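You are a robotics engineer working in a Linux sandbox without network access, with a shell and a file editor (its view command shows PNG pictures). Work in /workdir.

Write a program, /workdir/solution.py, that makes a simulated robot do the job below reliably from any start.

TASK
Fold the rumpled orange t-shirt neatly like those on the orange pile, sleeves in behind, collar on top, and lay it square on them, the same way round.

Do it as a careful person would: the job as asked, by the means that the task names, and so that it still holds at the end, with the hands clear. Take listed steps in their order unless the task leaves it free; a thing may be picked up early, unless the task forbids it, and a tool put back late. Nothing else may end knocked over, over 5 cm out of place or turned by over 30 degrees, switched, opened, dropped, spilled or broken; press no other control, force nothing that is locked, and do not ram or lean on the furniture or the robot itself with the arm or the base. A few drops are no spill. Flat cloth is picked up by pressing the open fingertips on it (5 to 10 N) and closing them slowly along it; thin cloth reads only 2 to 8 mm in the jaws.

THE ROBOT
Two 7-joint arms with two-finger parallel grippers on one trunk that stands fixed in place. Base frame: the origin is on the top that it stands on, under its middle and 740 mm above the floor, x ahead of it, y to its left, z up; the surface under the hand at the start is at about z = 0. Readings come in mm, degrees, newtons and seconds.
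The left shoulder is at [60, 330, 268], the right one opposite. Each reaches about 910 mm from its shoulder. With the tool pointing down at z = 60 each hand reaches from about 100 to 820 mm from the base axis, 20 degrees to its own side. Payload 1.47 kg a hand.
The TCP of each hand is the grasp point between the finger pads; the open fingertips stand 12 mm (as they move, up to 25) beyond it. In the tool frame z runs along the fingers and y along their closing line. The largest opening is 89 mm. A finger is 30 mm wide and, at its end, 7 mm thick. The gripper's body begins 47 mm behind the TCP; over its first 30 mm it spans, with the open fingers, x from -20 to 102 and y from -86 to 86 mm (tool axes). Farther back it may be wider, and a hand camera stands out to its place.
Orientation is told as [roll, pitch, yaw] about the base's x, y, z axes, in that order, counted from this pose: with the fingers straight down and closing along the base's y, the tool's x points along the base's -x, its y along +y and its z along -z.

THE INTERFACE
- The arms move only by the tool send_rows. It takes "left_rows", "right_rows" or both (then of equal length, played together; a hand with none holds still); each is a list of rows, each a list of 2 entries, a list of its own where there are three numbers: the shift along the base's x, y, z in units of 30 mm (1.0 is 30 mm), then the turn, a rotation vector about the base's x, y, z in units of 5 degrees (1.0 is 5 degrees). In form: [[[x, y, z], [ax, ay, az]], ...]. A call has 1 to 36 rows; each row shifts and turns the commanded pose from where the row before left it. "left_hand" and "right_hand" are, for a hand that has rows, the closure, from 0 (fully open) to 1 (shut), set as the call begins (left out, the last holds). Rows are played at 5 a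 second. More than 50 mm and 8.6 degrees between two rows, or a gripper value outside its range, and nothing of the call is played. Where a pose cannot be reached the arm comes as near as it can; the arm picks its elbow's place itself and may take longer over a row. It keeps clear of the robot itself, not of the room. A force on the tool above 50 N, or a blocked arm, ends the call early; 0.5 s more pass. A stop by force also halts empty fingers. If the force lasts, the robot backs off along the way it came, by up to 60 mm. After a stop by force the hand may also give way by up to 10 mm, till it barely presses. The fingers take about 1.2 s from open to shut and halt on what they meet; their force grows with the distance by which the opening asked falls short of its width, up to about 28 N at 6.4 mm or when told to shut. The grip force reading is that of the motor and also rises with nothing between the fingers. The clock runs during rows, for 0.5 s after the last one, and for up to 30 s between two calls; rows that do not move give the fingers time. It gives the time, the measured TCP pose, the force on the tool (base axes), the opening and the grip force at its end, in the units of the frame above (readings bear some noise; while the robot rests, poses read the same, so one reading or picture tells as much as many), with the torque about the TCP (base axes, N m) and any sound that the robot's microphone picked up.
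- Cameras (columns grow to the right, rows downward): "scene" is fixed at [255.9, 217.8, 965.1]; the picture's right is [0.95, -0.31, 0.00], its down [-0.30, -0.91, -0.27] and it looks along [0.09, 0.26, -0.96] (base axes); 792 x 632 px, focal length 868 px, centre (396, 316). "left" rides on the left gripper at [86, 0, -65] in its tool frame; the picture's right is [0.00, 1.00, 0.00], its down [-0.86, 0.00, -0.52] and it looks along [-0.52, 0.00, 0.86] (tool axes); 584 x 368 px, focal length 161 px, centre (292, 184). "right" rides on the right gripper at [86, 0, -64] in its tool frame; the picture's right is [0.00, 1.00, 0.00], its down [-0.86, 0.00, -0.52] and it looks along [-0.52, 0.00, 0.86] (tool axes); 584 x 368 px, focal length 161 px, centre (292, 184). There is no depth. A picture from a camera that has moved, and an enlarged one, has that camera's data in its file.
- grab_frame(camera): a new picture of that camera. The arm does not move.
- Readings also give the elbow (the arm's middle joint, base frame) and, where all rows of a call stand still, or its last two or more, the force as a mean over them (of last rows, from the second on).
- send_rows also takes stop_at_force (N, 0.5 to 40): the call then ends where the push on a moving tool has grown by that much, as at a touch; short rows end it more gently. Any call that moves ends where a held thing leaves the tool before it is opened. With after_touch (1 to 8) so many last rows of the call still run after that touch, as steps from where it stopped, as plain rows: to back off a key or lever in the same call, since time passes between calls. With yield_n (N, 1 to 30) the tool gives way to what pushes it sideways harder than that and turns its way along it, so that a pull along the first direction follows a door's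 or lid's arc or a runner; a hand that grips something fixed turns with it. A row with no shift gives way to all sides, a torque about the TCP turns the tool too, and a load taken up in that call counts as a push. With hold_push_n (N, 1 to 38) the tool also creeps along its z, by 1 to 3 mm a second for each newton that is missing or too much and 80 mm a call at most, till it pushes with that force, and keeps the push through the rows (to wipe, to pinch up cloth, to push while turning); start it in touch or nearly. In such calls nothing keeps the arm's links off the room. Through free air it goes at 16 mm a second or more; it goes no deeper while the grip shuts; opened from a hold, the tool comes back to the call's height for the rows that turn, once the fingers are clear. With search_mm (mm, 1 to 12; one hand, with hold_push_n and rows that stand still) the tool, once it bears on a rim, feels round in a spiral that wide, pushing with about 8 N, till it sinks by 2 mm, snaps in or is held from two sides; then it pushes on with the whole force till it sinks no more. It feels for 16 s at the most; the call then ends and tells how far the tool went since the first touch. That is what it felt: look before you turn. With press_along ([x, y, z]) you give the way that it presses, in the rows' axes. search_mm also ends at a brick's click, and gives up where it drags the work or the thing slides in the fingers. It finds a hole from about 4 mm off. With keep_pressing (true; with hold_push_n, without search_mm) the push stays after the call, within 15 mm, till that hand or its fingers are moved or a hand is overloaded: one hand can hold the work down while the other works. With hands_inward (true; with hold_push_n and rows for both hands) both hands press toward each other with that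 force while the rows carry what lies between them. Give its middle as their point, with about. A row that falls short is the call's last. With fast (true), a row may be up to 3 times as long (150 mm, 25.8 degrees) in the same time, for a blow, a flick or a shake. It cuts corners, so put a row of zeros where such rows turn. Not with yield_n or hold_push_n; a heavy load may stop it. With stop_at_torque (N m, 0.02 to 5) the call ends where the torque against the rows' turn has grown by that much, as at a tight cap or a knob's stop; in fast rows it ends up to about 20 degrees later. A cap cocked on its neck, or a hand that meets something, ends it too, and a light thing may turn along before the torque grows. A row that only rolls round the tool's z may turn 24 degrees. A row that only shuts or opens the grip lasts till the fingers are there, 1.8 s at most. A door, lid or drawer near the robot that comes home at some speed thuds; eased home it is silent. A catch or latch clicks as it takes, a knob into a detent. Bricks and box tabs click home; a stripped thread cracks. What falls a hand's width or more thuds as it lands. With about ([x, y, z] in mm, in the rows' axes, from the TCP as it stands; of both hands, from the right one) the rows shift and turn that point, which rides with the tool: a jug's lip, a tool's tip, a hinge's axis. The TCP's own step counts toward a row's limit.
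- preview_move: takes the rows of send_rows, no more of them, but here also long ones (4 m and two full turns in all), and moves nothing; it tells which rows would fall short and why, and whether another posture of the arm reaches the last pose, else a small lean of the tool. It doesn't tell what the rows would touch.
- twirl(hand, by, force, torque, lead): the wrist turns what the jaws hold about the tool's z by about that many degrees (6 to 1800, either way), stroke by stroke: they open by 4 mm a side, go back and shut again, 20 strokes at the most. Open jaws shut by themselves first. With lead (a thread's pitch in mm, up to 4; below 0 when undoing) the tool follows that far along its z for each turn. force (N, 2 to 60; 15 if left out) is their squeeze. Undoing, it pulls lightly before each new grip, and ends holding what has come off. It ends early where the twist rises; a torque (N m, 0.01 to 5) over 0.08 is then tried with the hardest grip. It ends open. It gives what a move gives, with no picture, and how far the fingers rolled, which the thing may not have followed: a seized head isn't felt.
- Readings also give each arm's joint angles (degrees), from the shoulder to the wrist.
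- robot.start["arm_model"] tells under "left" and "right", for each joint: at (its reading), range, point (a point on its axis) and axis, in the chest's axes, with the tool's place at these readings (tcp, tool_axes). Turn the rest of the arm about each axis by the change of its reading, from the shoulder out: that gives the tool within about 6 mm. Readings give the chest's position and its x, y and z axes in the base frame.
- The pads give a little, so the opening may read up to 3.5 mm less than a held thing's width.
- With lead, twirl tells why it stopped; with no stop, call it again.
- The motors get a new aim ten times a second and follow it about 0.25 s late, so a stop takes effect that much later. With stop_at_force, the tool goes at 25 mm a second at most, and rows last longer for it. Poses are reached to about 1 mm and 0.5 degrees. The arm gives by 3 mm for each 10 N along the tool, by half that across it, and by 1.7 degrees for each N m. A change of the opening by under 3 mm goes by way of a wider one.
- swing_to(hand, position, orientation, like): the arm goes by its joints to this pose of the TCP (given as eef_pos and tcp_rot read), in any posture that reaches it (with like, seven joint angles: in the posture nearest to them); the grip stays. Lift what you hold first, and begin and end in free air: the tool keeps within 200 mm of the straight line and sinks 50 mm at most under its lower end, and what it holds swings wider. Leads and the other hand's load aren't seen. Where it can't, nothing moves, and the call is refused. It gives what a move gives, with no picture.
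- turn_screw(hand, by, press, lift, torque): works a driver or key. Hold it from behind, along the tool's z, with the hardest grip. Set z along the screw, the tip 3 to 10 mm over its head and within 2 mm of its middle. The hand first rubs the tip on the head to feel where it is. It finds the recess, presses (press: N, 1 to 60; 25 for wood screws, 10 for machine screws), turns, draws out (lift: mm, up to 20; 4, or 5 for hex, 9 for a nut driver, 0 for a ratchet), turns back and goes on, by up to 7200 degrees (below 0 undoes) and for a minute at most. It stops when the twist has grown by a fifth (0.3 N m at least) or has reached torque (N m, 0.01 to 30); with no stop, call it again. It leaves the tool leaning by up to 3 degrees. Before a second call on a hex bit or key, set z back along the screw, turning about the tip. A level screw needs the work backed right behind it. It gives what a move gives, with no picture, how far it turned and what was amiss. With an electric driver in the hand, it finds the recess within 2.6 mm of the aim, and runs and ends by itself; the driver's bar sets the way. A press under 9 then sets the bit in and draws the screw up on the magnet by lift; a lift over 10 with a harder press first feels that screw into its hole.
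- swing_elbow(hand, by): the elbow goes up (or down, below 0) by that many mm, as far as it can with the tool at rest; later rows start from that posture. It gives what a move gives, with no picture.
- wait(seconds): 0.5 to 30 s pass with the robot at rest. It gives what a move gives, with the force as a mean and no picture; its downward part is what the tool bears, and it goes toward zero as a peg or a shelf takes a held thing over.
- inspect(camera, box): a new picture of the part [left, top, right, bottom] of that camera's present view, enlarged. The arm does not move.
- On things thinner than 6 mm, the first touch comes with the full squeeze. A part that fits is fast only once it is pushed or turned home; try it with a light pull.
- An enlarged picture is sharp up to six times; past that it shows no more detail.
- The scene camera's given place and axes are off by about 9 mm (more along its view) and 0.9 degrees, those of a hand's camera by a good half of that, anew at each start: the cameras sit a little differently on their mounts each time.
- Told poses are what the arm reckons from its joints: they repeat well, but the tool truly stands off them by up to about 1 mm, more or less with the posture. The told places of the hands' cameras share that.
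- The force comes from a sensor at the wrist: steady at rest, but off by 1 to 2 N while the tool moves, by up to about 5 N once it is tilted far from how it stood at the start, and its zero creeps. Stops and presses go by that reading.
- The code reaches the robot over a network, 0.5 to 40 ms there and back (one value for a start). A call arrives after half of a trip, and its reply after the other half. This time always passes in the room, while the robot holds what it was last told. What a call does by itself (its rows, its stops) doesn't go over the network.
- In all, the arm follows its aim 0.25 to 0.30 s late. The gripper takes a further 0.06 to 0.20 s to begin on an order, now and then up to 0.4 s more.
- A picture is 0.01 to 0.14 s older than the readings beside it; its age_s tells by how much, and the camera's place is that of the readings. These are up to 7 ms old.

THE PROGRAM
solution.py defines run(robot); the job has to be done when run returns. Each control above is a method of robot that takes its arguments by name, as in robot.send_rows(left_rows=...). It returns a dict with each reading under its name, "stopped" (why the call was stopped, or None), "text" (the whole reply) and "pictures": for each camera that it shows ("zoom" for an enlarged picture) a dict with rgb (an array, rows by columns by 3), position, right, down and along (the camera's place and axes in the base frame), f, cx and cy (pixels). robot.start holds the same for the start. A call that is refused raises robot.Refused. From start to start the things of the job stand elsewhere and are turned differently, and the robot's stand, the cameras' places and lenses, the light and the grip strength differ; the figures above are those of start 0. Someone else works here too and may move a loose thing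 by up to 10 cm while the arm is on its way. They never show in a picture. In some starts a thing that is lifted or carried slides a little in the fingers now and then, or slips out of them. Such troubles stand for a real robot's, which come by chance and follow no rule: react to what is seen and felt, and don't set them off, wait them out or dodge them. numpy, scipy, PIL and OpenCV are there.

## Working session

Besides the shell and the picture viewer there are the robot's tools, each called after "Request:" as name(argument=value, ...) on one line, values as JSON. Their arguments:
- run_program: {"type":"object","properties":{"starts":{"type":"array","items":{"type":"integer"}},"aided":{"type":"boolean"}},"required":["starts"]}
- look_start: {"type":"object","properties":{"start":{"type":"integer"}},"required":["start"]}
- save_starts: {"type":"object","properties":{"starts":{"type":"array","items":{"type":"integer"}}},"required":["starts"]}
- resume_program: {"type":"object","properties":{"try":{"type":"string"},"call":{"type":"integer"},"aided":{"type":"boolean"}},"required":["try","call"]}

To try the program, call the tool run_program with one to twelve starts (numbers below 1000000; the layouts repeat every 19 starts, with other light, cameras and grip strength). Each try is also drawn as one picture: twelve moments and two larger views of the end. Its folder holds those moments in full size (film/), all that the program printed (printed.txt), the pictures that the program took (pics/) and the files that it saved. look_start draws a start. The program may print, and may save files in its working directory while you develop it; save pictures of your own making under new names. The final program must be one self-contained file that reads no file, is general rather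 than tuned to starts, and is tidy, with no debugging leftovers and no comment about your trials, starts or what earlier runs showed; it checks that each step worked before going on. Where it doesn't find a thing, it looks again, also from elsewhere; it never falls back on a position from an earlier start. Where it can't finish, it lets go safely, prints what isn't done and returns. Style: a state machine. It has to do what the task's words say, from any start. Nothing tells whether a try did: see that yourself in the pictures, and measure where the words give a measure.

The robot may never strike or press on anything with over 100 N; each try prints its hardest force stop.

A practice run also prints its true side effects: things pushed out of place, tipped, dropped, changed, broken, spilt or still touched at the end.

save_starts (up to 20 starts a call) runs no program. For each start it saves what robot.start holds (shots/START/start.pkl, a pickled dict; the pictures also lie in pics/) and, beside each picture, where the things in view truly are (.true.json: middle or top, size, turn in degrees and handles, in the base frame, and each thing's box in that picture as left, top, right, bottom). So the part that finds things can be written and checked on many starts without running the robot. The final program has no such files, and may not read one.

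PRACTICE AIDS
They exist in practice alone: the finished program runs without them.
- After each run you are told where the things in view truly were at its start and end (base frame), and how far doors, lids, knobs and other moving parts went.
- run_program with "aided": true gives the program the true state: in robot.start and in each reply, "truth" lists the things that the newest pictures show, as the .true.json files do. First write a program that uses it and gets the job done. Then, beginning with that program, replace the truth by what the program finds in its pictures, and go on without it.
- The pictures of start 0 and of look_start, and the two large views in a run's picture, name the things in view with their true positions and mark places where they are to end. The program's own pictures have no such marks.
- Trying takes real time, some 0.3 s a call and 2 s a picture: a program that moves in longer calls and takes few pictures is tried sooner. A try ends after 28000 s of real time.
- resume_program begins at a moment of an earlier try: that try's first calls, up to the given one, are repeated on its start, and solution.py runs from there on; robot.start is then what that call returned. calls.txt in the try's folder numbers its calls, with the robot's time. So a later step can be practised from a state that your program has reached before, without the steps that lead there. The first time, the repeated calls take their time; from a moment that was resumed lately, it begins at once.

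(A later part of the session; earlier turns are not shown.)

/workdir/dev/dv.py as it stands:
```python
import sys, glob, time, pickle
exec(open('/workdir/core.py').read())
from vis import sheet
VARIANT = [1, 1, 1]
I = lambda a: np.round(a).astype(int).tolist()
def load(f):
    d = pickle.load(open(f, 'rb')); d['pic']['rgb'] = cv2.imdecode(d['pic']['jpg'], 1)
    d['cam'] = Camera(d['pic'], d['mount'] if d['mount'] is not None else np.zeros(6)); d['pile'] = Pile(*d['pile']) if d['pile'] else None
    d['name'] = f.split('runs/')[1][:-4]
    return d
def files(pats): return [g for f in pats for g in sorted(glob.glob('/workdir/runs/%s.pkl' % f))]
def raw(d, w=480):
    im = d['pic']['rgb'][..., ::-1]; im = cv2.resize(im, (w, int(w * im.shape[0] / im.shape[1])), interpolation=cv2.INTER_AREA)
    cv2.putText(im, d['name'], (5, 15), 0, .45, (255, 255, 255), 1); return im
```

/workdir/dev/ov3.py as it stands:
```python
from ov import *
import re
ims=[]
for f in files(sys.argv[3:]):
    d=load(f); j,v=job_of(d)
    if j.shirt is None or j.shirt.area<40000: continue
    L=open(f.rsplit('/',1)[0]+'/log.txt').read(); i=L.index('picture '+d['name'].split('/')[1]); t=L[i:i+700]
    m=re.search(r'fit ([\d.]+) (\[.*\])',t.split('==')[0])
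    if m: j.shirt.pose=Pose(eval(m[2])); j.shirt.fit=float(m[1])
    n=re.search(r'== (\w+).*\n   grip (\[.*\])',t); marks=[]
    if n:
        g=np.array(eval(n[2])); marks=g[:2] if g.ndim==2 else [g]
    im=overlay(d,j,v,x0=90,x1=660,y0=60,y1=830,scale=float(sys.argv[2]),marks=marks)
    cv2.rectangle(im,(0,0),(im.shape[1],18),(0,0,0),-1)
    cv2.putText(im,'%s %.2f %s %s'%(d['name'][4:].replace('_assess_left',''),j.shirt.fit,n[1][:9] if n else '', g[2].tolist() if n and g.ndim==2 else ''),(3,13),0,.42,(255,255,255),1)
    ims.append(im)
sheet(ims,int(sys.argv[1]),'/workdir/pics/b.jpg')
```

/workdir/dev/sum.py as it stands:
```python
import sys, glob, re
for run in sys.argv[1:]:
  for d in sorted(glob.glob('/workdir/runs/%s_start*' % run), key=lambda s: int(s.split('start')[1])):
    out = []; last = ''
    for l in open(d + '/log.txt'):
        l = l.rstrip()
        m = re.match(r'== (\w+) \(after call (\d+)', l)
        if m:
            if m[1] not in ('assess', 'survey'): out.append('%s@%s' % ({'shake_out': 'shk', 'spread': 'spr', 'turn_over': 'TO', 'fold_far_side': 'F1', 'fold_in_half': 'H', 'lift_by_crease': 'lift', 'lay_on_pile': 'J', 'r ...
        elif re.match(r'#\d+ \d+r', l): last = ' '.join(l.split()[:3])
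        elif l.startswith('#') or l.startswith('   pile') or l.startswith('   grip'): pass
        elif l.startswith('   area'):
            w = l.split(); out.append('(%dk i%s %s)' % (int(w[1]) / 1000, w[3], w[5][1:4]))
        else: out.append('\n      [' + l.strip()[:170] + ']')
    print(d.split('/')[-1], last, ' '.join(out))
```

Request:
run_program(starts=[19,22,23,24,25,26,28,30,31,34,35,36], aided=true)

```text
start 19: the program ran to its end; ended at 456 s after 207 calls; force stops 0; side effects: none; picture: runs/031_start19/film.png
truly, at the start (base frame, mm): orange t-shirt middle [392.0, 481.0, 35.0], its own corners (two of the hem, then the upper outer ends) [[397.0, 562.0, 2.0], [415.0, 486.0, 1.0], [294.0, 464.0, 1.0], [465.0, 542.0, 3.0]], the middle of its top edge [339.0, 390.0, 2.0], 17% lying open; folded orange t-shirt middle [322.0, 55.0, 40.0], turned 77.0 degrees; folded orange t-shirt middle [312.0, 58.0, 19.0], turned 74.0 degrees; shirt board middle [316.0, 54.0, 5.0], turned 76.0 degrees; red terry cloth middle [223.0, 747.0, 20.0], its own corners [[233.0, 721.0, 3.0], [119.0, 722.0, 3.0], [110.0, 750.0, 3.0], [306.0, 680.0, 3.0]], 26% lying open
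truly, at the end (base frame, mm): orange t-shirt middle [454.0, 436.0, 5.0], its own corners (two of the hem, then the upper outer ends) [[277.0, 672.0, 4.0], [540.0, 661.0, 14.0], [478.0, 327.0, 10.0], [225.0, 307.0, 1.0]], the middle of its top edge [492.0, 221.0, 2.0], 81% lying open; folded orange t-shirt middle [322.0, 55.0, 40.0], turned 77.0 degrees; folded orange t-shirt middle [312.0, 58.0, 19.0], turned 74.0 degrees; shirt board middle [316.0, 54.0, 5.0], turned 76.0 degrees

start 22: the program ran to its end; ended at 480 s after 217 calls; force stops 0; side effects: none; picture: runs/031_start22/film.png
truly, at the start (base frame, mm): orange t-shirt middle [392.0, 481.0, 35.0], its own corners (two of the hem, then the upper outer ends) [[397.0, 562.0, 2.0], [415.0, 486.0, 1.0], [294.0, 464.0, 1.0], [465.0, 542.0, 3.0]], the middle of its top edge [339.0, 390.0, 2.0], 17% lying open; folded orange t-shirt middle [358.0, -47.0, 40.0], turned 79.0 degrees; folded orange t-shirt middle [349.0, -44.0, 19.0], turned 76.0 degrees; shirt board middle [352.0, -49.0, 5.0], turned 78.0 degrees; red terry cloth middle [223.0, 747.0, 20.0], its own corners [[233.0, 721.0, 3.0], [119.0, 722.0, 3.0], [110.0, 750.0, 3.0], [305.0, 680.0, 3.0]], 26% lying open
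truly, at the end (base frame, mm): orange t-shirt middle [477.0, 341.0, 6.0], its own corners (two of the hem, then the upper outer ends) [[265.0, 475.0, 10.0], [535.0, 643.0, 12.0], [374.0, 344.0, 9.0], [364.0, 133.0, 8.0]], the middle of its top edge [563.0, 138.0, 8.0], 64% lying open; folded orange t-shirt middle [358.0, -47.0, 40.0], turned 79.0 degrees; folded orange t-shirt middle [349.0, -44.0, 19.0], turned 76.0 degrees; shirt board middle [352.0, -49.0, 5.0], turned 78.0 degrees

start 23: the program ran to its end; ended at 460 s after 195 calls; force stops 0; side effects: none; picture: runs/031_start23/film.png
truly, at the start (base frame, mm): orange t-shirt middle [392.0, 481.0, 35.0], its own corners (two of the hem, then the upper outer ends) [[397.0, 562.0, 2.0], [415.0, 486.0, 1.0], [294.0, 464.0, 1.0], [465.0, 542.0, 3.0]], the middle of its top edge [339.0, 390.0, 2.0], 17% lying open; folded orange t-shirt middle [317.0, 61.0, 40.0], turned 115.0 degrees; folded orange t-shirt middle [310.0, 52.0, 19.0], turned 113.0 degrees; shirt board middle [314.0, 56.0, 5.0], turned 114.0 degrees
truly, at the end (base frame, mm): orange t-shirt middle [493.0, 385.0, 11.0], its own corners (two of the hem, then the upper outer ends) [[643.0, 541.0, -19.0], [457.0, 371.0, 11.0], [366.0, 229.0, 7.0], [462.0, 344.0, 17.0]], the middle of its top edge [439.0, 226.0, 3.0], 35% lying open; folded orange t-shirt middle [317.0, 61.0, 40.0], turned 115.0 degrees; folded orange t-shirt middle [310.0, 52.0, 19.0], turned 113.0 degrees; shirt board middle [314.0, 56.0, 5.0], turned 114.0 degrees

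start 24: the program ran to its end; ended at 461 s after 197 calls; force stops 0; side effects: none; picture: runs/031_start24/film.png
truly, at the start (base frame, mm): orange t-shirt middle [392.0, 481.0, 35.0], its own corners (two of the hem, then the upper outer ends) [[397.0, 562.0, 2.0], [415.0, 486.0, 1.0], [294.0, 464.0, 1.0], [465.0, 542.0, 3.0]], the middle of its top edge [339.0, 390.0, 2.0], 17% lying open; folded orange t-shirt middle [358.0, 83.0, 40.0], turned 101.0 degrees; folded orange t-shirt middle [347.0, 71.0, 19.0], turned 98.0 degrees; shirt board middle [353.0, 80.0, 5.0], turned 99.0 degrees
truly, at the end (base frame, mm): orange t-shirt middle [481.0, 575.0, 16.0], its own corners (two of the hem, then the upper outer ends) [[478.0, 767.0, 11.0], [430.0, 516.0, 4.0], [462.0, 463.0, 4.0], [414.0, 579.0, 1.0]], the middle of its top edge [481.0, 454.0, 16.0], 34% lying open; folded orange t-shirt middle [358.0, 83.0, 40.0], turned 101.0 degrees; folded orange t-shirt middle [347.0, 71.0, 19.0], turned 98.0 degrees; shirt board middle [353.0, 80.0, 5.0], turned 99.0 degrees

start 25: the program ran to its end; ended at 469 s after 207 calls; force stops 0; side effects: none; picture: runs/031_start25/film.png
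truly, at the start (base frame, mm): orange t-shirt middle [392.0, 481.0, 35.0], its own corners (two of the hem, then the upper outer ends) [[397.0, 562.0, 2.0], [415.0, 486.0, 1.0], [294.0, 464.0, 1.0], [465.0, 542.0, 3.0]], the middle of its top edge [339.0, 390.0, 2.0], 17% lying open; folded orange t-shirt middle [310.0, -67.0, 40.0], turned 63.0 degrees; folded orange t-shirt middle [300.0, -72.0, 19.0], turned 60.0 degrees; shirt board middle [304.0, -67.0, 5.0], turned 62.0 degrees
truly, at the end (base frame, mm): orange t-shirt middle [391.0, 489.0, 19.0], its own corners (two of the hem, then the upper outer ends) [[410.0, 715.0, 2.0], [430.0, 625.0, 6.0], [434.0, 408.0, 1.0], [367.0, 380.0, 53.0]], the middle of its top edge [400.0, 377.0, 2.0], 33% lying open; folded orange t-shirt middle [310.0, -67.0, 40.0], turned 63.0 degrees; folded orange t-shirt middle [300.0, -72.0, 19.0], turned 60.0 degrees; shirt board middle [304.0, -67.0, 5.0], turned 62.0 degrees

start 26: the program ran to its end; ended at 555 s after 244 calls; force stops 0; side effects: none; picture: runs/031_start26/film.png
truly, at the start (base frame, mm): orange t-shirt middle [392.0, 481.0, 35.0], its own corners (two of the hem, then the upper outer ends) [[397.0, 562.0, 2.0], [415.0, 486.0, 1.0], [294.0, 464.0, 1.0], [465.0, 542.0, 3.0]], the middle of its top edge [339.0, 390.0, 2.0], 17% lying open; folded orange t-shirt middle [316.0, -52.0, 40.0], turned 113.0 degrees; folded orange t-shirt middle [308.0, -62.0, 19.0], turned 111.0 degrees; shirt board middle [312.0, -57.0, 5.0], turned 112.0 degrees
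truly, at the end (base frame, mm): orange t-shirt middle [324.0, -60.0, 64.0], its own corners (two of the hem, then the upper outer ends) [[243.0, -103.0, 57.0], [201.0, -61.0, 52.0], [322.0, -127.0, 82.0], [283.0, -8.0, 51.0]], the middle of its top edge [208.0, -105.0, 50.0], 27% lying open; folded orange t-shirt middle [316.0, -52.0, 40.0], turned 113.0 degrees; folded orange t-shirt middle [308.0, -62.0, 19.0], turned 111.0 degrees; shirt board middle [312.0, -57.0, 5.0], turned 112.0 degrees

start 28: the program ran to its end; ended at 471 s after 199 calls; force stops 0; side effects: none; picture: runs/031_start28/film.png
truly, at the start (base frame, mm): orange t-shirt middle [392.0, 481.0, 35.0], its own corners (two of the hem, then the upper outer ends) [[397.0, 562.0, 2.0], [415.0, 486.0, 1.0], [294.0, 464.0, 1.0], [465.0, 542.0, 3.0]], the middle of its top edge [339.0, 390.0, 2.0], 17% lying open; folded orange t-shirt middle [360.0, 47.0, 40.0], turned 65.0 degrees; folded orange t-shirt middle [350.0, 42.0, 19.0], turned 62.0 degrees; shirt board middle [354.0, 47.0, 5.0], turned 64.0 degrees
truly, at the end (base frame, mm): orange t-shirt middle [453.0, 498.0, 20.0], its own corners (two of the hem, then the upper outer ends) [[387.0, 488.0, 2.0], [485.0, 312.0, 2.0], [474.0, 313.0, 6.0], [452.0, 777.0, 9.0]], the middle of its top edge [517.0, 538.0, 3.0], 32% lying open; folded orange t-shirt middle [360.0, 47.0, 40.0], turned 65.0 degrees; folded orange t-shirt middle [350.0, 42.0, 19.0], turned 62.0 degrees; shirt board middle [354.0, 47.0, 5.0], turned 64.0 degrees

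start 30: the program ran to its end; ended at 489 s after 203 calls; force stops 0; side effects: none; picture: runs/031_start30/film.png
truly, at the start (base frame, mm): orange t-shirt middle [392.0, 481.0, 35.0], its own corners (two of the hem, then the upper outer ends) [[397.0, 562.0, 2.0], [415.0, 486.0, 1.0], [294.0, 464.0, 1.0], [465.0, 542.0, 3.0]], the middle of its top edge [339.0, 390.0, 2.0], 17% lying open; folded orange t-shirt middle [356.0, 28.0, 40.0], turned 74.0 degrees; folded orange t-shirt middle [346.0, 29.0, 19.0], turned 72.0 degrees; shirt board middle [350.0, 27.0, 5.0], turned 73.0 degrees; red terry cloth middle [223.0, 747.0, 20.0], its own corners [[233.0, 721.0, 3.0], [119.0, 722.0, 3.0], [110.0, 750.0, 3.0], [305.0, 680.0, 3.0]], 26% lying open
truly, at the end (base frame, mm): orange t-shirt middle [508.0, 371.0, 7.0], its own corners (two of the hem, then the upper outer ends) [[529.0, 516.0, 12.0], [582.0, 256.0, 9.0], [489.0, 320.0, 7.0], [278.0, 307.0, 1.0]], the middle of its top edge [546.0, 231.0, 2.0], 44% lying open; folded orange t-shirt middle [356.0, 28.0, 40.0], turned 74.0 degrees; folded orange t-shirt middle [346.0, 29.0, 19.0], turned 72.0 degrees; shirt board middle [350.0, 27.0, 5.0], turned 73.0 degrees

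start 31: the program ran to its end; ended at 464 s after 186 calls; force stops 0; side effects: none; picture: runs/031_start31/film.png
truly, at the start (base frame, mm): orange t-shirt middle [392.0, 481.0, 35.0], its own corners (two of the hem, then the upper outer ends) [[397.0, 562.0, 2.0], [415.0, 486.0, 1.0], [294.0, 464.0, 1.0], [465.0, 542.0, 3.0]], the middle of its top edge [339.0, 390.0, 2.0], 17% lying open; folded orange t-shirt middle [341.0, 109.0, 40.0], turned 82.0 degrees; folded orange t-shirt middle [331.0, 114.0, 19.0], turned 79.0 degrees; shirt board middle [335.0, 107.0, 5.0], turned 80.0 degrees
truly, at the end (base frame, mm): orange t-shirt middle [492.0, 380.0, 9.0], its own corners (two of the hem, then the upper outer ends) [[299.0, 535.0, 2.0], [542.0, 671.0, 10.0], [409.0, 352.0, 7.0], [413.0, 202.0, 41.0]], the middle of its top edge [591.0, 164.0, 10.0], 57% lying open; folded orange t-shirt middle [341.0, 109.0, 40.0], turned 82.0 degrees; folded orange t-shirt middle [331.0, 114.0, 19.0], turned 79.0 degrees; shirt board middle [335.0, 107.0, 5.0], turned 80.0 degrees

start 34: the program ran to its end; ended at 476 s after 274 calls; force stops 0; side effects: none; picture: runs/031_start34/film.png
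truly, at the start (base frame, mm): orange t-shirt middle [392.0, 481.0, 35.0], its own corners (two of the hem, then the upper outer ends) [[397.0, 562.0, 2.0], [415.0, 486.0, 1.0], [294.0, 464.0, 1.0], [465.0, 542.0, 3.0]], the middle of its top edge [339.0, 390.0, 2.0], 17% lying open; folded orange t-shirt middle [349.0, 22.0, 40.0], turned 69.0 degrees; folded orange t-shirt middle [339.0, 19.0, 19.0], turned 66.0 degrees; shirt board middle [343.0, 21.0, 5.0], turned 67.0 degrees
truly, at the end (base frame, mm): orange t-shirt middle [452.0, 415.0, 5.0], its own corners (two of the hem, then the upper outer ends) [[284.0, 611.0, 5.0], [566.0, 685.0, 20.0], [478.0, 308.0, 8.0], [226.0, 271.0, 7.0]], the middle of its top edge [501.0, 203.0, 2.0], 83% lying open; folded orange t-shirt middle [349.0, 22.0, 40.0], turned 69.0 degrees; folded orange t-shirt middle [339.0, 19.0, 19.0], turned 66.0 degrees; shirt board middle [343.0, 21.0, 5.0], turned 67.0 degrees

start 35: the simulator could not run this start; take another

start 36: the program ran to its end; ended at 478 s after 200 calls; force stops 0; side effects: none; picture: runs/031_start36/film.png
truly, at the start (base frame, mm): orange t-shirt middle [392.0, 481.0, 35.0], its own corners (two of the hem, then the upper outer ends) [[397.0, 562.0, 2.0], [415.0, 486.0, 1.0], [294.0, 464.0, 1.0], [465.0, 542.0, 3.0]], the middle of its top edge [339.0, 390.0, 2.0], 17% lying open; folded orange t-shirt middle [356.0, 93.0, 40.0], turned 93.0 degrees; folded orange t-shirt middle [347.0, 87.0, 19.0], turned 90.0 degrees; shirt board middle [351.0, 90.0, 5.0], turned 91.0 degrees; red terry cloth middle [223.0, 747.0, 20.0], its own corners [[233.0, 721.0, 3.0], [119.0, 722.0, 3.0], [110.0, 750.0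, 3.0], [305.0, 680.0, 3.0]], 26% lying open
truly, at the end (base frame, mm): orange t-shirt middle [461.0, 391.0, 8.0], its own corners (two of the hem, then the upper outer ends) [[202.0, 518.0, 11.0], [264.0, 204.0, 20.0], [588.0, 181.0, 15.0], [539.0, 632.0, 33.0]], the middle of its top edge [517.0, 406.0, 2.0], 75% lying open; folded orange t-shirt middle [356.0, 93.0, 40.0], turned 93.0 degrees; folded orange t-shirt middle [347.0, 87.0, 19.0], turned 90.0 degrees; shirt board middle [351.0, 90.0, 5.0], turned 91.0 degrees
```

```bash
cd /workdir/dev; python3 sum.py 031 | grep -v "^ *\[truth\|stopping\|lies folded" | cut -c1-600; python3 fin.py 4 .9 '031*/*check_right'
```

```text
031_start19 #205 2804r 456.0s (31k i174 .00) shk@36 shk@47 spr@54 (77k i821 .84) shk@67 spr@74 (133k i0 .95) TO@85 (149k i0 .97) TO@96 (169k i2462 .96) F1@107 H@121 
      [strip angle 93.9 wav 1.7 collar 102.3 miss 2.7 ends [23, 506] widths [317, 361, 295, 283, 283, 283]] lift@130 
      [strip angle 93.9 wav 2.0 collar 112.2 miss 2.6 ends [21, 253] widths [313, 366, 302, 189, 0, 0]] 
      [lift_by_crease: only one half was caught] rec@136 (80k i0 .93) shk@141 spr@148 (78k i303 .85) shk@161 spr@168 (118k i0 .96) TO@181 (131k i2111 .91) TO@193 (153k i0 .97) TO@204 
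031_start22 #215 2688r 479.6s (29k i257 .00) shk@31 shk@42 spr@49 (117k i1700 .95) shk@60 spr@72 (125k i0 .95) TO@83 (141k i0 .97) TO@94 (155k i3127 .97) TO@105 (142k i0 .98) TO@120 (151k i2461 .96) F1@135 H@144 
      [strip angle 93.5 wav 3.0 collar 110.1 miss 2.4 ends [16, 492] widths [305, 346, 282, 275, 277, 275]] lift@153 
      [strip angle 89.1 wav 0.9 collar 100.0 miss 2.4 ends [22, 241] widths [325, 348, 269, 138, 0, 0]] 
      [lift_by_crease: only one half was caught] rec@159 (72k i0 .00) shk@165 spr@172 (139k i3035 .96) shk@183 spr@199 (116k i22 .95) TO@214 
031_start23 #193 2964r 460.0s (30k i254 .00) shk@33 shk@44 spr@51 (98k i519 .92) shk@63 spr@74 (126k i0 .95) TO@85 (145k i0 .97) shk@96 spr@105 (133k i0 .96) shk@117 spr@124 (98k i0 .95) TO@139 (80k i2097 .92) TO@150 (62k i2740 .00) shk@161 spr@168 (91k i0 .93) TO@181 (62k i1620 .00) shk@192 
031_start24 #195 2792r 460.4s (29k i364 .00) shk@31 shk@42 spr@49 (98k i254 .94) TO@60 (161k i3296 .97) F1@71 H@79 
      [strip angle 89.9 wav 1.0 collar 100.0 miss 2.7 ends [20, 492] widths [306, 355, 282, 275, 274, 278]] lift@88 
      [strip angle 87.6 wav 0.9 collar 103.8 miss 3.0 ends [22, 244] widths [310, 356, 281, 185, 0, 0]] 
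      [lift_by_crease: only one half was caught] rec@94 (72k i0 .00) shk@99 spr@111 (83k i1948 .89) TO@122 (95k i0 .94) shk@133 spr@144 (80k i1294 .94) TO@157 (124k i1944 .95) shk@168 shk@181 shk@194 
031_start25 #205 2833r 468.7s (30k i225 .00) shk@35 shk@46 spr@53 (98k i712 .94) TO@64 (131k i1491 .97) TO@77 (163k i0 .97) TO@92 (156k i2559 .97) F1@103 H@111 
      [strip angle 93.9 wav 2.8 collar 104.3 miss 2.9 ends [29, 490] widths [291, 341, 282, 281, 283, 287]] lift@120 
      [strip angle 90.6 wav 1.3 collar 96.0 miss 3.2 ends [28, 253] widths [296, 343, 287, 177, 0, 0]] 
      [lift_by_crease: only one half was caught] rec@126 (73k i0 .00) shk@134 spr@142 (79k i1716 .88) TO@155 (92k i0 .92) shk@168 spr@175 (96k i0 .89) TO@186 (128k i137 .95) shk@197 spr@204 
031_start26 #243 3086r 554.6s 
      [! the head leant on something, up to 4 N] 
      [! the head leant on something, up to 4 N] (30k i273 .00) shk@36 shk@47 spr@54 (84k i1516 .83) shk@65 spr@72 
      [! the head leant on something, up to 5 N] (118k i0 .95) TO@83 
      [! the head leant on something, up to 4 N] 
      [! the head leant on something, up to 4 N] (137k i0 .96) TO@94 (160k i3458 .96) TO@108 
      [! the head leant on something, up to 5 N] 
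      [! the head leant on something, up to 4 N] (151k i0 .97) TO@119 
      [! the head leant on something, up to 6 N] (154k i2666 .97) F1@132 
      [! the head leant on something, up to 5 N] H@140 
      [strip angle 92.7 wav 1.5 collar 100.1 miss 3.0 ends [17, 488] widths [294, 338, 279, 275, 275, 276]] lift@151 
      [strip angle 93.2 wav 2.6 collar 114.1 miss 2.9 ends [17, 242] widths [292, 349, 294, 187, 0, 0]] 
      [! the head leant on something, up to 8 N] 
      [! the head leant on something, up to 5 N] 
      [lift_by_crease: only one half was caught] rec@157 
      [! the head leant on something, up to 4 N] (72k i0 .00) shk@162 
      [! the head leant on something, up to 5 N] spr@169 
      [! the head leant on something, up to 4 N] (115k i0 .94) TO@182 
      [! the head leant on something, up to 5 N] 
      [! the head leant on something, up to 5 N] 
      [! the head leant on something, up to 5 N] (138k i0 .98) TO@194 (164k i2677 .95) F1@208 
      [! the head leant on something, up to 4 N] H@219 
      [strip angle 91.3 wav 0.8 collar 95.9 miss 2.1 ends [18, 501] widths [325, 344, 276, 278, 279, 285]] lift@228 
      [strip angle 90.6 wav 1.1 collar 94.0 miss 1.7 ends [20, 248] widths [325, 345, 276, 153, 0, 0]] 
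      [! the head leant on something, up to 5 N] 
      [! the head leant on something, up to 5 N] 
      [! the head leant on something, up to 5 N] J@235 check@239 
      [! the head leant on something, up to 6 N] 
      [score 0.98 shift [-21. -11.] turn -3.0 body [99. 99.] reach [104. 104.] ends [130. 119.]] 
      [PASSED] 
031_start28 #197 2821r 470.4s (30k i241 .00) shk@31 shk@42 shk@53 spr@60 (118k i0 .94) TO@71 (150k i2318 .98) F1@82 H@90 
      [strip angle 93.9 wav 1.3 collar 98.5 miss 3.2 ends [25, 506] widths [288, 349, 283, 273, 277, 281]] lift@99 
      [strip angle 91.0 wav 0.6 collar 102.1 miss 3.1 ends [20, 253] widths [291, 350, 285, 190, 0, 0]] 
      [lift_by_crease: only one half was caught] rec@105 (73k i0 .00) shk@110 spr@119 (75k i1103 .84) shk@132 spr@139 (111k i0 .95) TO@150 (140k i1960 .95) F1@161 H@169 
      [strip angle 94.7 wav 0.8 collar 88.7 miss 3.3 ends [23, 504] widths [291, 354, 288, 271, 274, 278]] lift@178 
      [strip angle 92.6 wav 0.8 collar 90.4 miss 3.0 ends [23, 254] widths [294, 356, 289, 189, 0, 0]] 
      [lift_by_crease: only one half was caught] rec@184 (73k i0 .00) shk@189 spr@196 
031_start30 #201 2955r 489.1s (31k i183 .00) shk@29 shk@40 spr@47 (109k i1698 .90) TO@58 (139k i1427 .97) TO@71 (137k i1282 .97) TO@82 (135k i1164 .97) TO@93 (133k i1238 .97) shk@104 spr@111 (103k i0 .96) TO@124 (79k i1720 .88) TO@135 (120k i9 .91) shk@146 spr@153 (123k i0 .95) TO@164 (155k i2279 .96) F1@176 H@184 
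      [strip angle 94.4 wav 1.4 collar 100.3 miss 2.6 ends [23, 503] widths [306, 356, 295, 282, 285, 288]] lift@193 
      [strip angle 94.0 wav 0.8 collar 108.4 miss 2.7 ends [23, 243] widths [306, 363, 300, 195, 0, 0]] 
      [lift_by_crease: only one half was caught] rec@199 
031_start31 #184 3008r 463.4s (29k i271 .00) shk@31 shk@45 shk@56 shk@67 shk@78 shk@89 spr@96 (86k i341 .89) shk@107 spr@115 (54k i0 .00) shk@126 spr@133 (118k i0 .95) shk@144 spr@151 (100k i0 .93) shk@165 spr@172 (101k i0 .95) TO@183 
031_start34 #272 2923r 475.8s (30k i216 .00) shk@30 shk@41 spr@48 (103k i1517 .91) TO@59 (157k i2486 .98) TO@72 
      [! the left forearm leant on something, up to 64 N] 
      [! stopped in row 2 (left hand): the arm was blocked; the commanded pose is now the measured one] 
      [turn_over: the left hand fell short: stopped in row 2 (left hand): the arm was blocked; the commanded pose is now the measured one] rec@86 
      [! the left forearm leant on something, up to 19 N] 
      [! stopped in row 2 (left hand): the arm was blocked; the commanded pose is now the measured one] 
      [recover: the left hand fell short: stopped in row 2 (left hand): the arm was blocked; the commanded pose is now the measured one] rec@91 
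      [! the left forearm leant on something, up to 8 N] 
      [! the left forearm leant on something, up to 8 N] 
      [! the left forearm leant on something, up to 9 N] 
      [! the left forearm leant on something, up to 15 N] 
      [! stopped in row 2 (left hand): the arm was blocked; the commanded pose is now the measured one] 
      [recover: the left hand fell short: stopped in row 2 (left hand): the arm was blocked; the commanded pose is now the measured one] rec@96 
      [! the left forearm leant on something, up to 5 N] 
      [! the left forearm leant on something, up to 34 N] 
      [! stopped in row 2 (left hand): the arm was blocked (forearm on something outside); the commanded pose is now the measured one] 
      [recover: the left hand fell short: stopped in row 2 (left hand): the arm was blocked (forearm on something outside); the commanded pose is now the measured one] rec@101 
      [! the left forearm leant on something, up to 23 N] 
      [! stopped in row 2 (left hand): the arm was blocked; the commanded pose is now the measured one] 
      [recover: the left hand fell short: stopped in row 2 (left hand): the arm was blocked; the commanded pose is now the measured one] rec@106 
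      [! the left forearm leant on something, up to 13 N] 
      [! stopped in row 2 (left hand): the arm was blocked; the commanded pose is now the measured one] 
      [recover: the left hand fell short: stopped in row 2 (left hand): the arm was blocked; the commanded pose is now the measured one] rec@111 
      [! the left forearm leant on something, up to 5 N] 
      [! the left forearm leant on something, up to 40 N] 
      [! stopped in row 2 (left hand): the arm was blocked (forearm on something outside); the commanded pose is now the measured one] 
      [recover: the left hand fell short: stopped in row 2 (left hand): the arm was blocked (forearm on something outside); the commanded pose is now the measured one] rec@116 
      [! the left forearm leant on something, up to 25 N] 
      [! stopped in row 2 (left hand): the arm was blocked; the commanded pose is now the measured one] 
      [recover: the left hand fell short: stopped in row 2 (left hand): the arm was blocked; the commanded pose is now the measured one] rec@121 
      [! the left forearm leant on something, up to 29 N] 
      [! stopped in row 2 (left hand): the arm was blocked; the commanded pose is now the measured one] 
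      [recover: the left hand fell short: stopped in row 2 (left hand): the arm was blocked; the commanded pose is now the measured one] rec@126 
      [! the left forearm leant on something, up to 5 N] 
      [! the left forearm leant on something, up to 19 N] 
      [! stopped in row 2 (left hand): the arm was blocked; the commanded pose is now the measured one] 
      [recover: the left hand fell short: stopped in row 2 (left hand): the arm was blocked; the commanded pose is now the measured one] rec@131 
      [! the left forearm leant on something, up to 20 N] 
      [! stopped in row 2 (left hand): the arm was blocked; the commanded pose is now the measured one] 
      [recover: the left hand fell short: stopped in row 2 (left hand): the arm was blocked; the commanded pose is now the measured one] rec@136 (75k i1174 .81) shk@162 spr@170 (73k i809 .00) shk@219 spr@227 (114k i0 .94) TO@248 (124k i875 .94) TO@260 (155k i0 .97) TO@271 
031_start36 #198 2863r 477.5s (30k i250 .00) shk@31 shk@42 spr@49 (106k i1401 .95) TO@60 (148k i2696 .95) shk@71 shk@84 shk@95 spr@102 (97k i0 .95) TO@113 (140k i2733 .93) TO@124 (146k i0 .96) TO@135 (149k i2306 .97) F1@146 H@155 
      [strip angle 88.1 wav 3.1 collar 96.0 miss 2.9 ends [13, 479] widths [290, 339, 273, 271, 276, 275]] lift@164 
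      [strip angle 85.8 wav 0.9 collar 105.8 miss 2.7 ends [22, 250] widths [294, 348, 282, 172, 0, 0]] 
      [lift_by_crease: only one half was caught] rec@172 (72k i0 .00) shk@177 spr@186 (136k i3006 .97) shk@197 
031_start26/244_check_right pile est [2, -5] -1.2 48  H[-87, -18, 57] H[-109, 37, 52] S[-24, -71, 82] S[-13, 53, 51] N[-120, -7, 50] box [[119, -96], [108, 75], [-97, 89], [-125, -99]] top 90
```

```bash
cd /workdir; for r in runs/031_start*; do awk -v r=$r '/^== /{cur=$2} (cur=="lift_by_crease"||cur=="fold_in_half") && /hold_push_n/{print r, cur, $0}' $r/log.txt | awk 'NR%2==0' | cut -c6-200; done; echo; grep -v truth runs/031_start26/log.txt | grep -B1 "head leant" | cut -c1-200 | head -70
```

```text
031_start19 fold_in_half #127 1709r 280.4s | L [546, 683, 29] F[1.3, -0.5, 5.6] w2.9 ex257 hold_push_n
031_start19 lift_by_crease #136 1811r 298.7s | L [577, 428, 34] F[0.5, -0.6, 5.5] w6.1 ex239 | R [590, 244, 33] F[-0.8, -1.1, 6.5] w3.5 ex236 hold_push_n
031_start22 fold_in_half #150 1903r 339.0s | L [557, 691, 29] F[1.1, 0.3, 5.2] w3.9 ex239 hold_push_n
031_start22 lift_by_crease #159 2012r 357.4s | L [593, 435, 35] F[-1.5, -0.2, 6.4] w5.6 ex242 | R [590, 261, 35] F[-1.8, -0.4, 5.9] w3.9 ex314 hold_push_n
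031_start24 fold_in_half #85 1141r 189.7s | L [571, 708, 29] F[0.0, -0.9, 6.3] w6.0 ex278 hold_push_n
031_start24 lift_by_crease #94 1260r 209.2s | L [589, 455, 34] F[-0.1, -0.2, 5.6] w4.8 ex251 | R [582, 278, 36] F[0.1, -1.1, 5.7] w3.6 ex298 hold_push_n
031_start25 fold_in_half #117 1504r 254.6s | L [548, 674, 29] F[1.3, -0.5, 5.6] w4.3 ex224 hold_push_n
031_start25 lift_by_crease #126 1613r 274.1s | L [586, 429, 32] F[0.7, -0.1, 5.1] w3.2 ex234 | R [587, 251, 34] F[-1.9, 0.0, 7.3] w4.3 ex306 hold_push_n
031_start26 fold_in_half #148 1961r 335.6s | L [554, 681, 28] F[0.2, -0.2, 5.1] w3.6 ex234 hold_push_n
031_start26 lift_by_crease #157 2066r 355.6s | L [581, 431, 33] F[-0.6, -0.5, 5.9] w5.1 ex233 | R [592, 258, 36] F[-0.5, -0.8, 5.7] w2.9 ex231 hold_push_n
031_start26 fold_in_half #225 2885r 511.2s | L [554, 675, 28] F[1.4, -0.4, 5.3] w3.6 ex249 hold_push_n
031_start26 lift_by_crease #234 2958r 529.9s | L [573, 420, 33] F[-0.6, -0.8, 5.8] w4.8 ex233 | R [574, 241, 36] F[-0.1, 0.3, 6.6] w5.5 ex231 hold_push_n
031_start28 fold_in_half #96 1253r 218.8s | L [552, 695, 30] F[0.1, -1.7, 7.1] w3.2 ex258 hold_push_n
031_start28 lift_by_crease #105 1370r 238.4s | L [585, 435, 33] F[-1.6, 0.6, 5.5] w4.4 ex244 | R [589, 251, 34] F[-1.3, -1.0, 6.0] w5.3 ex309 hold_push_n
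031_start28 fold_in_half #175 2497r 416.3s | L [550, 689, 29] F[-0.3, -0.4, 6.1] w4.1 ex264 hold_push_n
031_start28 lift_by_crease #184 2615r 436.9s | L [587, 436, 34] F[-1.1, -0.1, 5.1] w4.4 ex247 | R [597, 252, 33] F[-1.2, -1.0, 5.9] w4.8 ex233 hold_push_n
031_start30 fold_in_half #190 2843r 465.9s | L [550, 691, 29] F[1.1, -1.2, 6.1] w3.0 ex217 hold_push_n
031_start30 lift_by_crease #199 2934r 485.1s | L [584, 429, 33] F[-1.8, -1.4, 5.6] w5.7 ex230 | R [595, 252, 35] F[-1.3, -1.1, 4.9] w4.2 ex231 hold_push_n
031_start36 fold_in_half #161 2422r 399.6s | L [584, 705, 29] F[0.1, -1.8, 6.8] w4.8 ex216 hold_push_n
031_start36 lift_by_crease #172 2519r 419.6s | L [596, 462, 33] F[1.4, -0.8, 5.4] w3.2 ex233 | R [581, 276, 34] F[-0.3, -1.3, 4.6] w3.5 ex320 hold_push_n

#21 29r 28.5s | L [520, 281, 424] F[0.0, -0.1, 0.2] w88.7 ex113 
     ! the head leant on something, up to 4 N
#22 31r 32.3s | L [265, -92, 235] F[0.0, 0.0, -0.3] w88.7 ex96 
     ! the head leant on something, up to 4 N
--
#73 943r 155.3s | R [466, 303, 35] F[0.3, -0.2, 0.4] w37.6 ex279 
     ! the head leant on something, up to 5 N
--
#84 1140r 187.5s | L [576, 126, 32] F[0.2, 0.1, 0.1] w38.4 ex263 | R [270, 396, 35] F[0.5, 0.4, 0.2] w37.6 ex203 
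     ! the head leant on something, up to 4 N
--
#86 1160r 190.6s | L [578, 126, 25] F[1.1, 0.9, 5.9] w3.2 ex266 | R [271, 403, 29] F[1.8, -0.5, 5.4] w2.5 ex201 hold_push_n
     ! the head leant on something, up to 4 N
--
#109 1494r 246.1s | L [278, 629, 31] F[0.3, 0.1, 0.1] w38.0 ex111 | R [278, 204, 35] F[0.4, 0.4, 0.5] w38.0 ex195 
     ! the head leant on something, up to 5 N
--
#112 1570r 256.4s | L [184, 621, 472] F[0.0, -0.3, -0.2] w4.0 ex28 | R [199, 225, 473] F[0.3, 0.9, -0.2] w3.2 ex115 
     ! the head leant on something, up to 4 N
--
#120 1653r 275.6s | L [273, 614, 31] F[0.4, 0.1, 0.1] w38.4 ex99 | R [368, 209, 32] F[0.3, 0.4, 0.0] w38.0 ex227 
     ! the head leant on something, up to 6 N
--
#133 1784r 303.6s | L [329, 629, 32] F[0.5, 0.2, 0.3] w37.6 ex122 | R [369, 205, 32] F[0.3, 0.4, 0.2] w38.0 ex253 
     ! the head leant on something, up to 5 N
--
#155 2033r 351.6s | L [579, 431, 38] F[0.1, 0.0, 0.5] w43.5 ex230 | R [589, 249, 42] F[0.1, 0.2, 0.3] w44.1 ex225 
     ! the head leant on something, up to 8 N
--
#157 2066r 355.6s | L [581, 431, 33] F[-0.6, -0.5, 5.9] w5.1 ex233 | R [592, 258, 36] F[-0.5, -0.8, 5.7] w2.9 ex231 hold_push_n
     ! the head leant on something, up to 5 N
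--
#158 2092r 358.8s | L [581, 431, 35] F[0.6, 0.1, 0.8] w44.8 ex233 | R [592, 257, 36] F[0.5, 0.0, 0.7] w44.8 ex231 
     ! the head leant on something, up to 4 N
--
#166 2182r 379.0s | L [406, 240, 634] F[0.2, -0.1, -0.5] w3.2 ex37 
     ! the head leant on something, up to 5 N
--
#177 2376r 410.1s | L [535, 632, 36] F[-0.1, -0.4, 1.3] w3.2 ex227 | R [580, 134, 36] F[0.5, 0.6, 0.8] w4.4 ex231 
     ! the head leant on something, up to 4 N
--
#183 2400r 421.0s | L [584, 130, 32] F[0.4, 0.0, 0.4] w38.0 ex268 | R [276, 401, 34] F[0.7, 0.3, -0.2] w38.4 ex98 
     ! the head leant on something, up to 5 N
--
#185 2423r 424.4s | L [586, 131, 25] F[1.4, 0.5, 5.1] w3.6 ex272 | R [277, 408, 32] F[1.8, -0.7, 6.2] w2.5 ex100 hold_push_n
     ! the head leant on something, up to 5 N
--
#188 2523r 437.2s | L [574, 637, 36] F[0.2, -1.0, 0.3] w3.6 ex259 | R [587, 230, 39] F[0.3, 0.9, 0.5] w2.5 ex211 
     ! the head leant on something, up to 5 N
--
#209 2709r 478.1s | L [330, 665, 32] F[0.1, -0.4, 0.3] w38.4 ex144 | R [254, 265, 36] F[1.4, 0.3, -0.3] w38.0 ex45 
     ! the head leant on something, up to 4 N
--
#232 2929r 526.2s | L [571, 420, 38] F[0.4, -0.6, 1.2] w44.5 ex229 | R [574, 235, 42] F[0.6, 0.1, 0.5] w44.1 ex230 
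     ! the head leant on something, up to 5 N
--
#234 2958r 529.9s | L [573, 420, 33] F[-0.6, -0.8, 5.8] w4.8 ex233 | R [574, 241, 36] F[-0.1, 0.3, 6.6] w5.5 ex231 hold_push_n
     ! the head leant on something, up to 5 N
#235 2984r 533.5s | L [493, 374, 448] F[0.7, -0.5, -0.1] w4.8 ex54 | R [466, 191, 448] F[0.9, 0.3, -0.3] w5.1 ex131 
     ! the head leant on something, up to 5 N
--
#243 3086r 554.6s | L [439, 500, 589] F[0.5, -0.6, 0.1] w88.7 ex44 | R [342, -99, 344] F[1.0, 0.0, 0.5] w88.7 ex100 
     ! the head leant on something, up to 6 N
```

```bash
cd /workdir; grep -v truth runs/031_start34/log.txt | sed -n '/after call 59/,/after call 96/p' | cut -c1-200; cd dev; python3 ov3.py 4 .62 '031*/*lift_by_crease_left'
```

```text
== turn_over (after call 59)
   grip [[332, 446], [582, 112], [142, 53], [164, 468]] -53
#60 824r 132.4s | L [582, 112, 33] F[0.0, 0.3, -0.4] w38.5 ex263 | R [333, 438, 33] F[0.0, -0.3, 0.6] w38.0 ex227 
#61 835r 133.9s | L [584, 113, 25] F[0.1, 1.5, 6.1] w38.7 ex266 | R [333, 444, 29] F[-0.1, -0.9, 3.6] w38.0 ex224 hold_push_n
#62 886r 139.5s | L [585, 112, 26] F[0.8, 1.3, 6.5] w4.4 ex267 | R [335, 447, 30] F[1.1, -1.7, 6.5] w4.4 ex221 hold_push_n
#63 958r 146.0s | L [184, 634, 472] F[-0.1, -1.9, -1.3] w3.9 ex-43 | R [199, 238, 472] F[-0.1, 1.8, -0.4] w4.4 ex126 
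#64 970r 147.2s swing left [-43, 462, 514] [-22, 379, 550] 
#65 980r 148.5s | L [184, 640, 471] F[0.0, -2.5, -1.4] w3.9 ex-21 | R [199, 233, 474] F[0.5, 2.3, 0.2] w4.4 ex123 stop_at_force
#66 1020r 153.0s | L [466, 637, 135] F[-0.1, -1.1, -0.5] w3.6 ex88 | R [482, 244, 137] F[-0.1, 1.3, 0.7] w4.4 ex238 
#67 1036r 154.7s | L [574, 642, 35] F[0.0, -1.3, -0.3] w3.6 ex177 | R [587, 241, 38] F[-1.0, 1.4, 1.1] w4.7 ex288 
#68 1053r 156.8s | L [574, 642, 35] F[-0.3, -0.2, -0.5] w23.7 ex177 | R [588, 241, 38] F[0.3, 0.0, 1.4] w23.7 ex288 
#69 1067r 159.0s | L [595, 642, 114] F[0.2, 0.5, -0.3] w23.7 ex185 | R [609, 239, 117] F[0.2, -0.1, 0.1] w23.7 ex289 
== assess (after call 69)
#70 1069r 162.0s | L [440, 499, 589] F[-0.2, 1.0, 0.0] w88.9 ex43 | R [372, -23, 347] F[0.5, -0.2, 0.4] w88.9 ex37 
#71 picture 071_assess_right
#72 picture 072_assess_left
   area 157412 ink 2486 fit 0.981 [464.94, 358.68, 6.69, 283.14, 186.75, 0.0, 0.01]
== turn_over (after call 72)
   grip [[339, 193], [282, 580], [142, 69], [164, 468]] 98
#73 1073r 164.4s swing left [43, 465, 533] [30, 384, 559] 
#74 1075r 166.2s | L [364, 545, 356] F[-0.1, -0.3, 0.1] w37.7 ex-75 | R [355, 88, 235] F[0.6, 0.0, 0.5] w37.7 ex122 
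#75 1076r 167.3s swing left [-75, 446, 507] [-63, 375, 535] 
#76 1077r 169.1s | L [337, 559, 280] F[-0.1, 0.1, -0.3] w37.7 ex-85 | R [350, 121, 199] F[0.6, -0.2, 0.4] w37.7 ex162 
#77 1078r 170.1s swing left [-86, 416, 513] [-75, 383, 528] 
#78 1078r 171.0s | L [310, 569, 202] F[0.0, 0.4, -0.3] w37.7 ex-93 | R [345, 156, 161] F[0.7, -0.3, 0.8] w37.7 ex194 
#79 1079r 172.1s swing left [-93, 423, 506] [-69, 377, 532] 
#80 1088r 174.5s | L [283, 580, 33] F[-0.1, 0.0, -0.7] w37.7 ex-2 | R [339, 197, 33] F[0.3, -0.7, 0.4] w37.7 ex237 
#81 1097r 176.1s | L [285, 581, 26] F[0.7, -1.5, 5.9] w38.0 ex5 | R [340, 197, 27] F[0.8, -1.9, 6.1] w38.0 ex237 hold_push_n
#82 1114r 178.4s | L [284, 581, 27] F[0.3, 0.2, 4.7] w3.1 ex5 | R [340, 198, 28] F[1.2, -0.4, 5.3] w3.6 ex237 hold_push_n
#83 1122r 179.5s swing left [5, 448, 536] [48, 415, 553] 
#84 1130r 180.6s | L [269, 586, 93] F[0.3, -0.3, -0.5] w3.1 ex-50 | R [320, 203, 92] F[0.7, -0.2, 0.0] w3.6 ex215 
#85 1136r 181.4s swing left [-50, 405, 534] [-41, 398, 540] 
#86 1152r 183.7s | L [257, 593, 152] F[-0.2, -0.1, -0.4] w3.1 ex-95 | R [304, 208, 152] F[0.7, -0.3, -0.1] w3.6 ex197 
     ! the left forearm leant on something, up to 64 N
     ! stopped in row 2 (left hand): the arm was blocked; the commanded pose is now the measured one
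turn_over: the left hand fell short: stopped in row 2 (left hand): the arm was blocked; the commanded pose is now the measured one
== recover (after call 86)
#87 1161r 185.1s | R [304, 208, 152] F[0.6, -0.3, 0.1] w44.7 ex197 
#88 1165r 185.8s | R [304, 208, 153] F[0.7, -0.4, 0.4] w44.7 ex197 
#89 1187r 189.4s | R [380, -330, 322] F[0.8, -0.3, 0.3] w44.7 ex-47 
#90 1192r 190.2s swing left [-95, 390, 515] [-95, 390, 515] 
#91 1198r 191.2s | L [257, 594, 152] F[0.1, 0.0, -0.8] w3.1 ex-107 
     ! the left forearm leant on something, up to 19 N
     ! stopped in row 2 (left hand): the arm was blocked; the commanded pose is now the measured one
recover: the left hand fell short: stopped in row 2 (left hand): the arm was blocked; the commanded pose is now the measured one
== recover (after call 91)
#92 1202r 192.0s | R [380, -330, 322] F[0.6, -0.4, 0.2] w44.7 ex-45 
     ! the left forearm leant on something, up to 8 N
#93 1207r 192.8s | R [380, -330, 322] F[0.4, 0.0, 0.3] w44.7 ex-45 
     ! the left forearm leant on something, up to 8 N
#94 1211r 193.5s | R [380, -330, 323] F[0.6, -0.6, 0.3] w44.7 ex-45 
     ! the left forearm leant on something, up to 9 N
#95 1217r 194.4s swing left [-108, 404, 502] [-95, 389, 516] 
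#96 1223r 195.5s | L [256, 594, 151] F[0.1, 0.0, -0.7] w3.1 ex-107 
     ! the left forearm leant on something, up to 15 N
     ! stopped in row 2 (left hand): the arm was blocked; the commanded pose is now the measured one
recover: the left hand fell short: stopped in row 2 (left hand): the arm was blocked; the commanded pose is now the measured one
== recover (after call 96)
```

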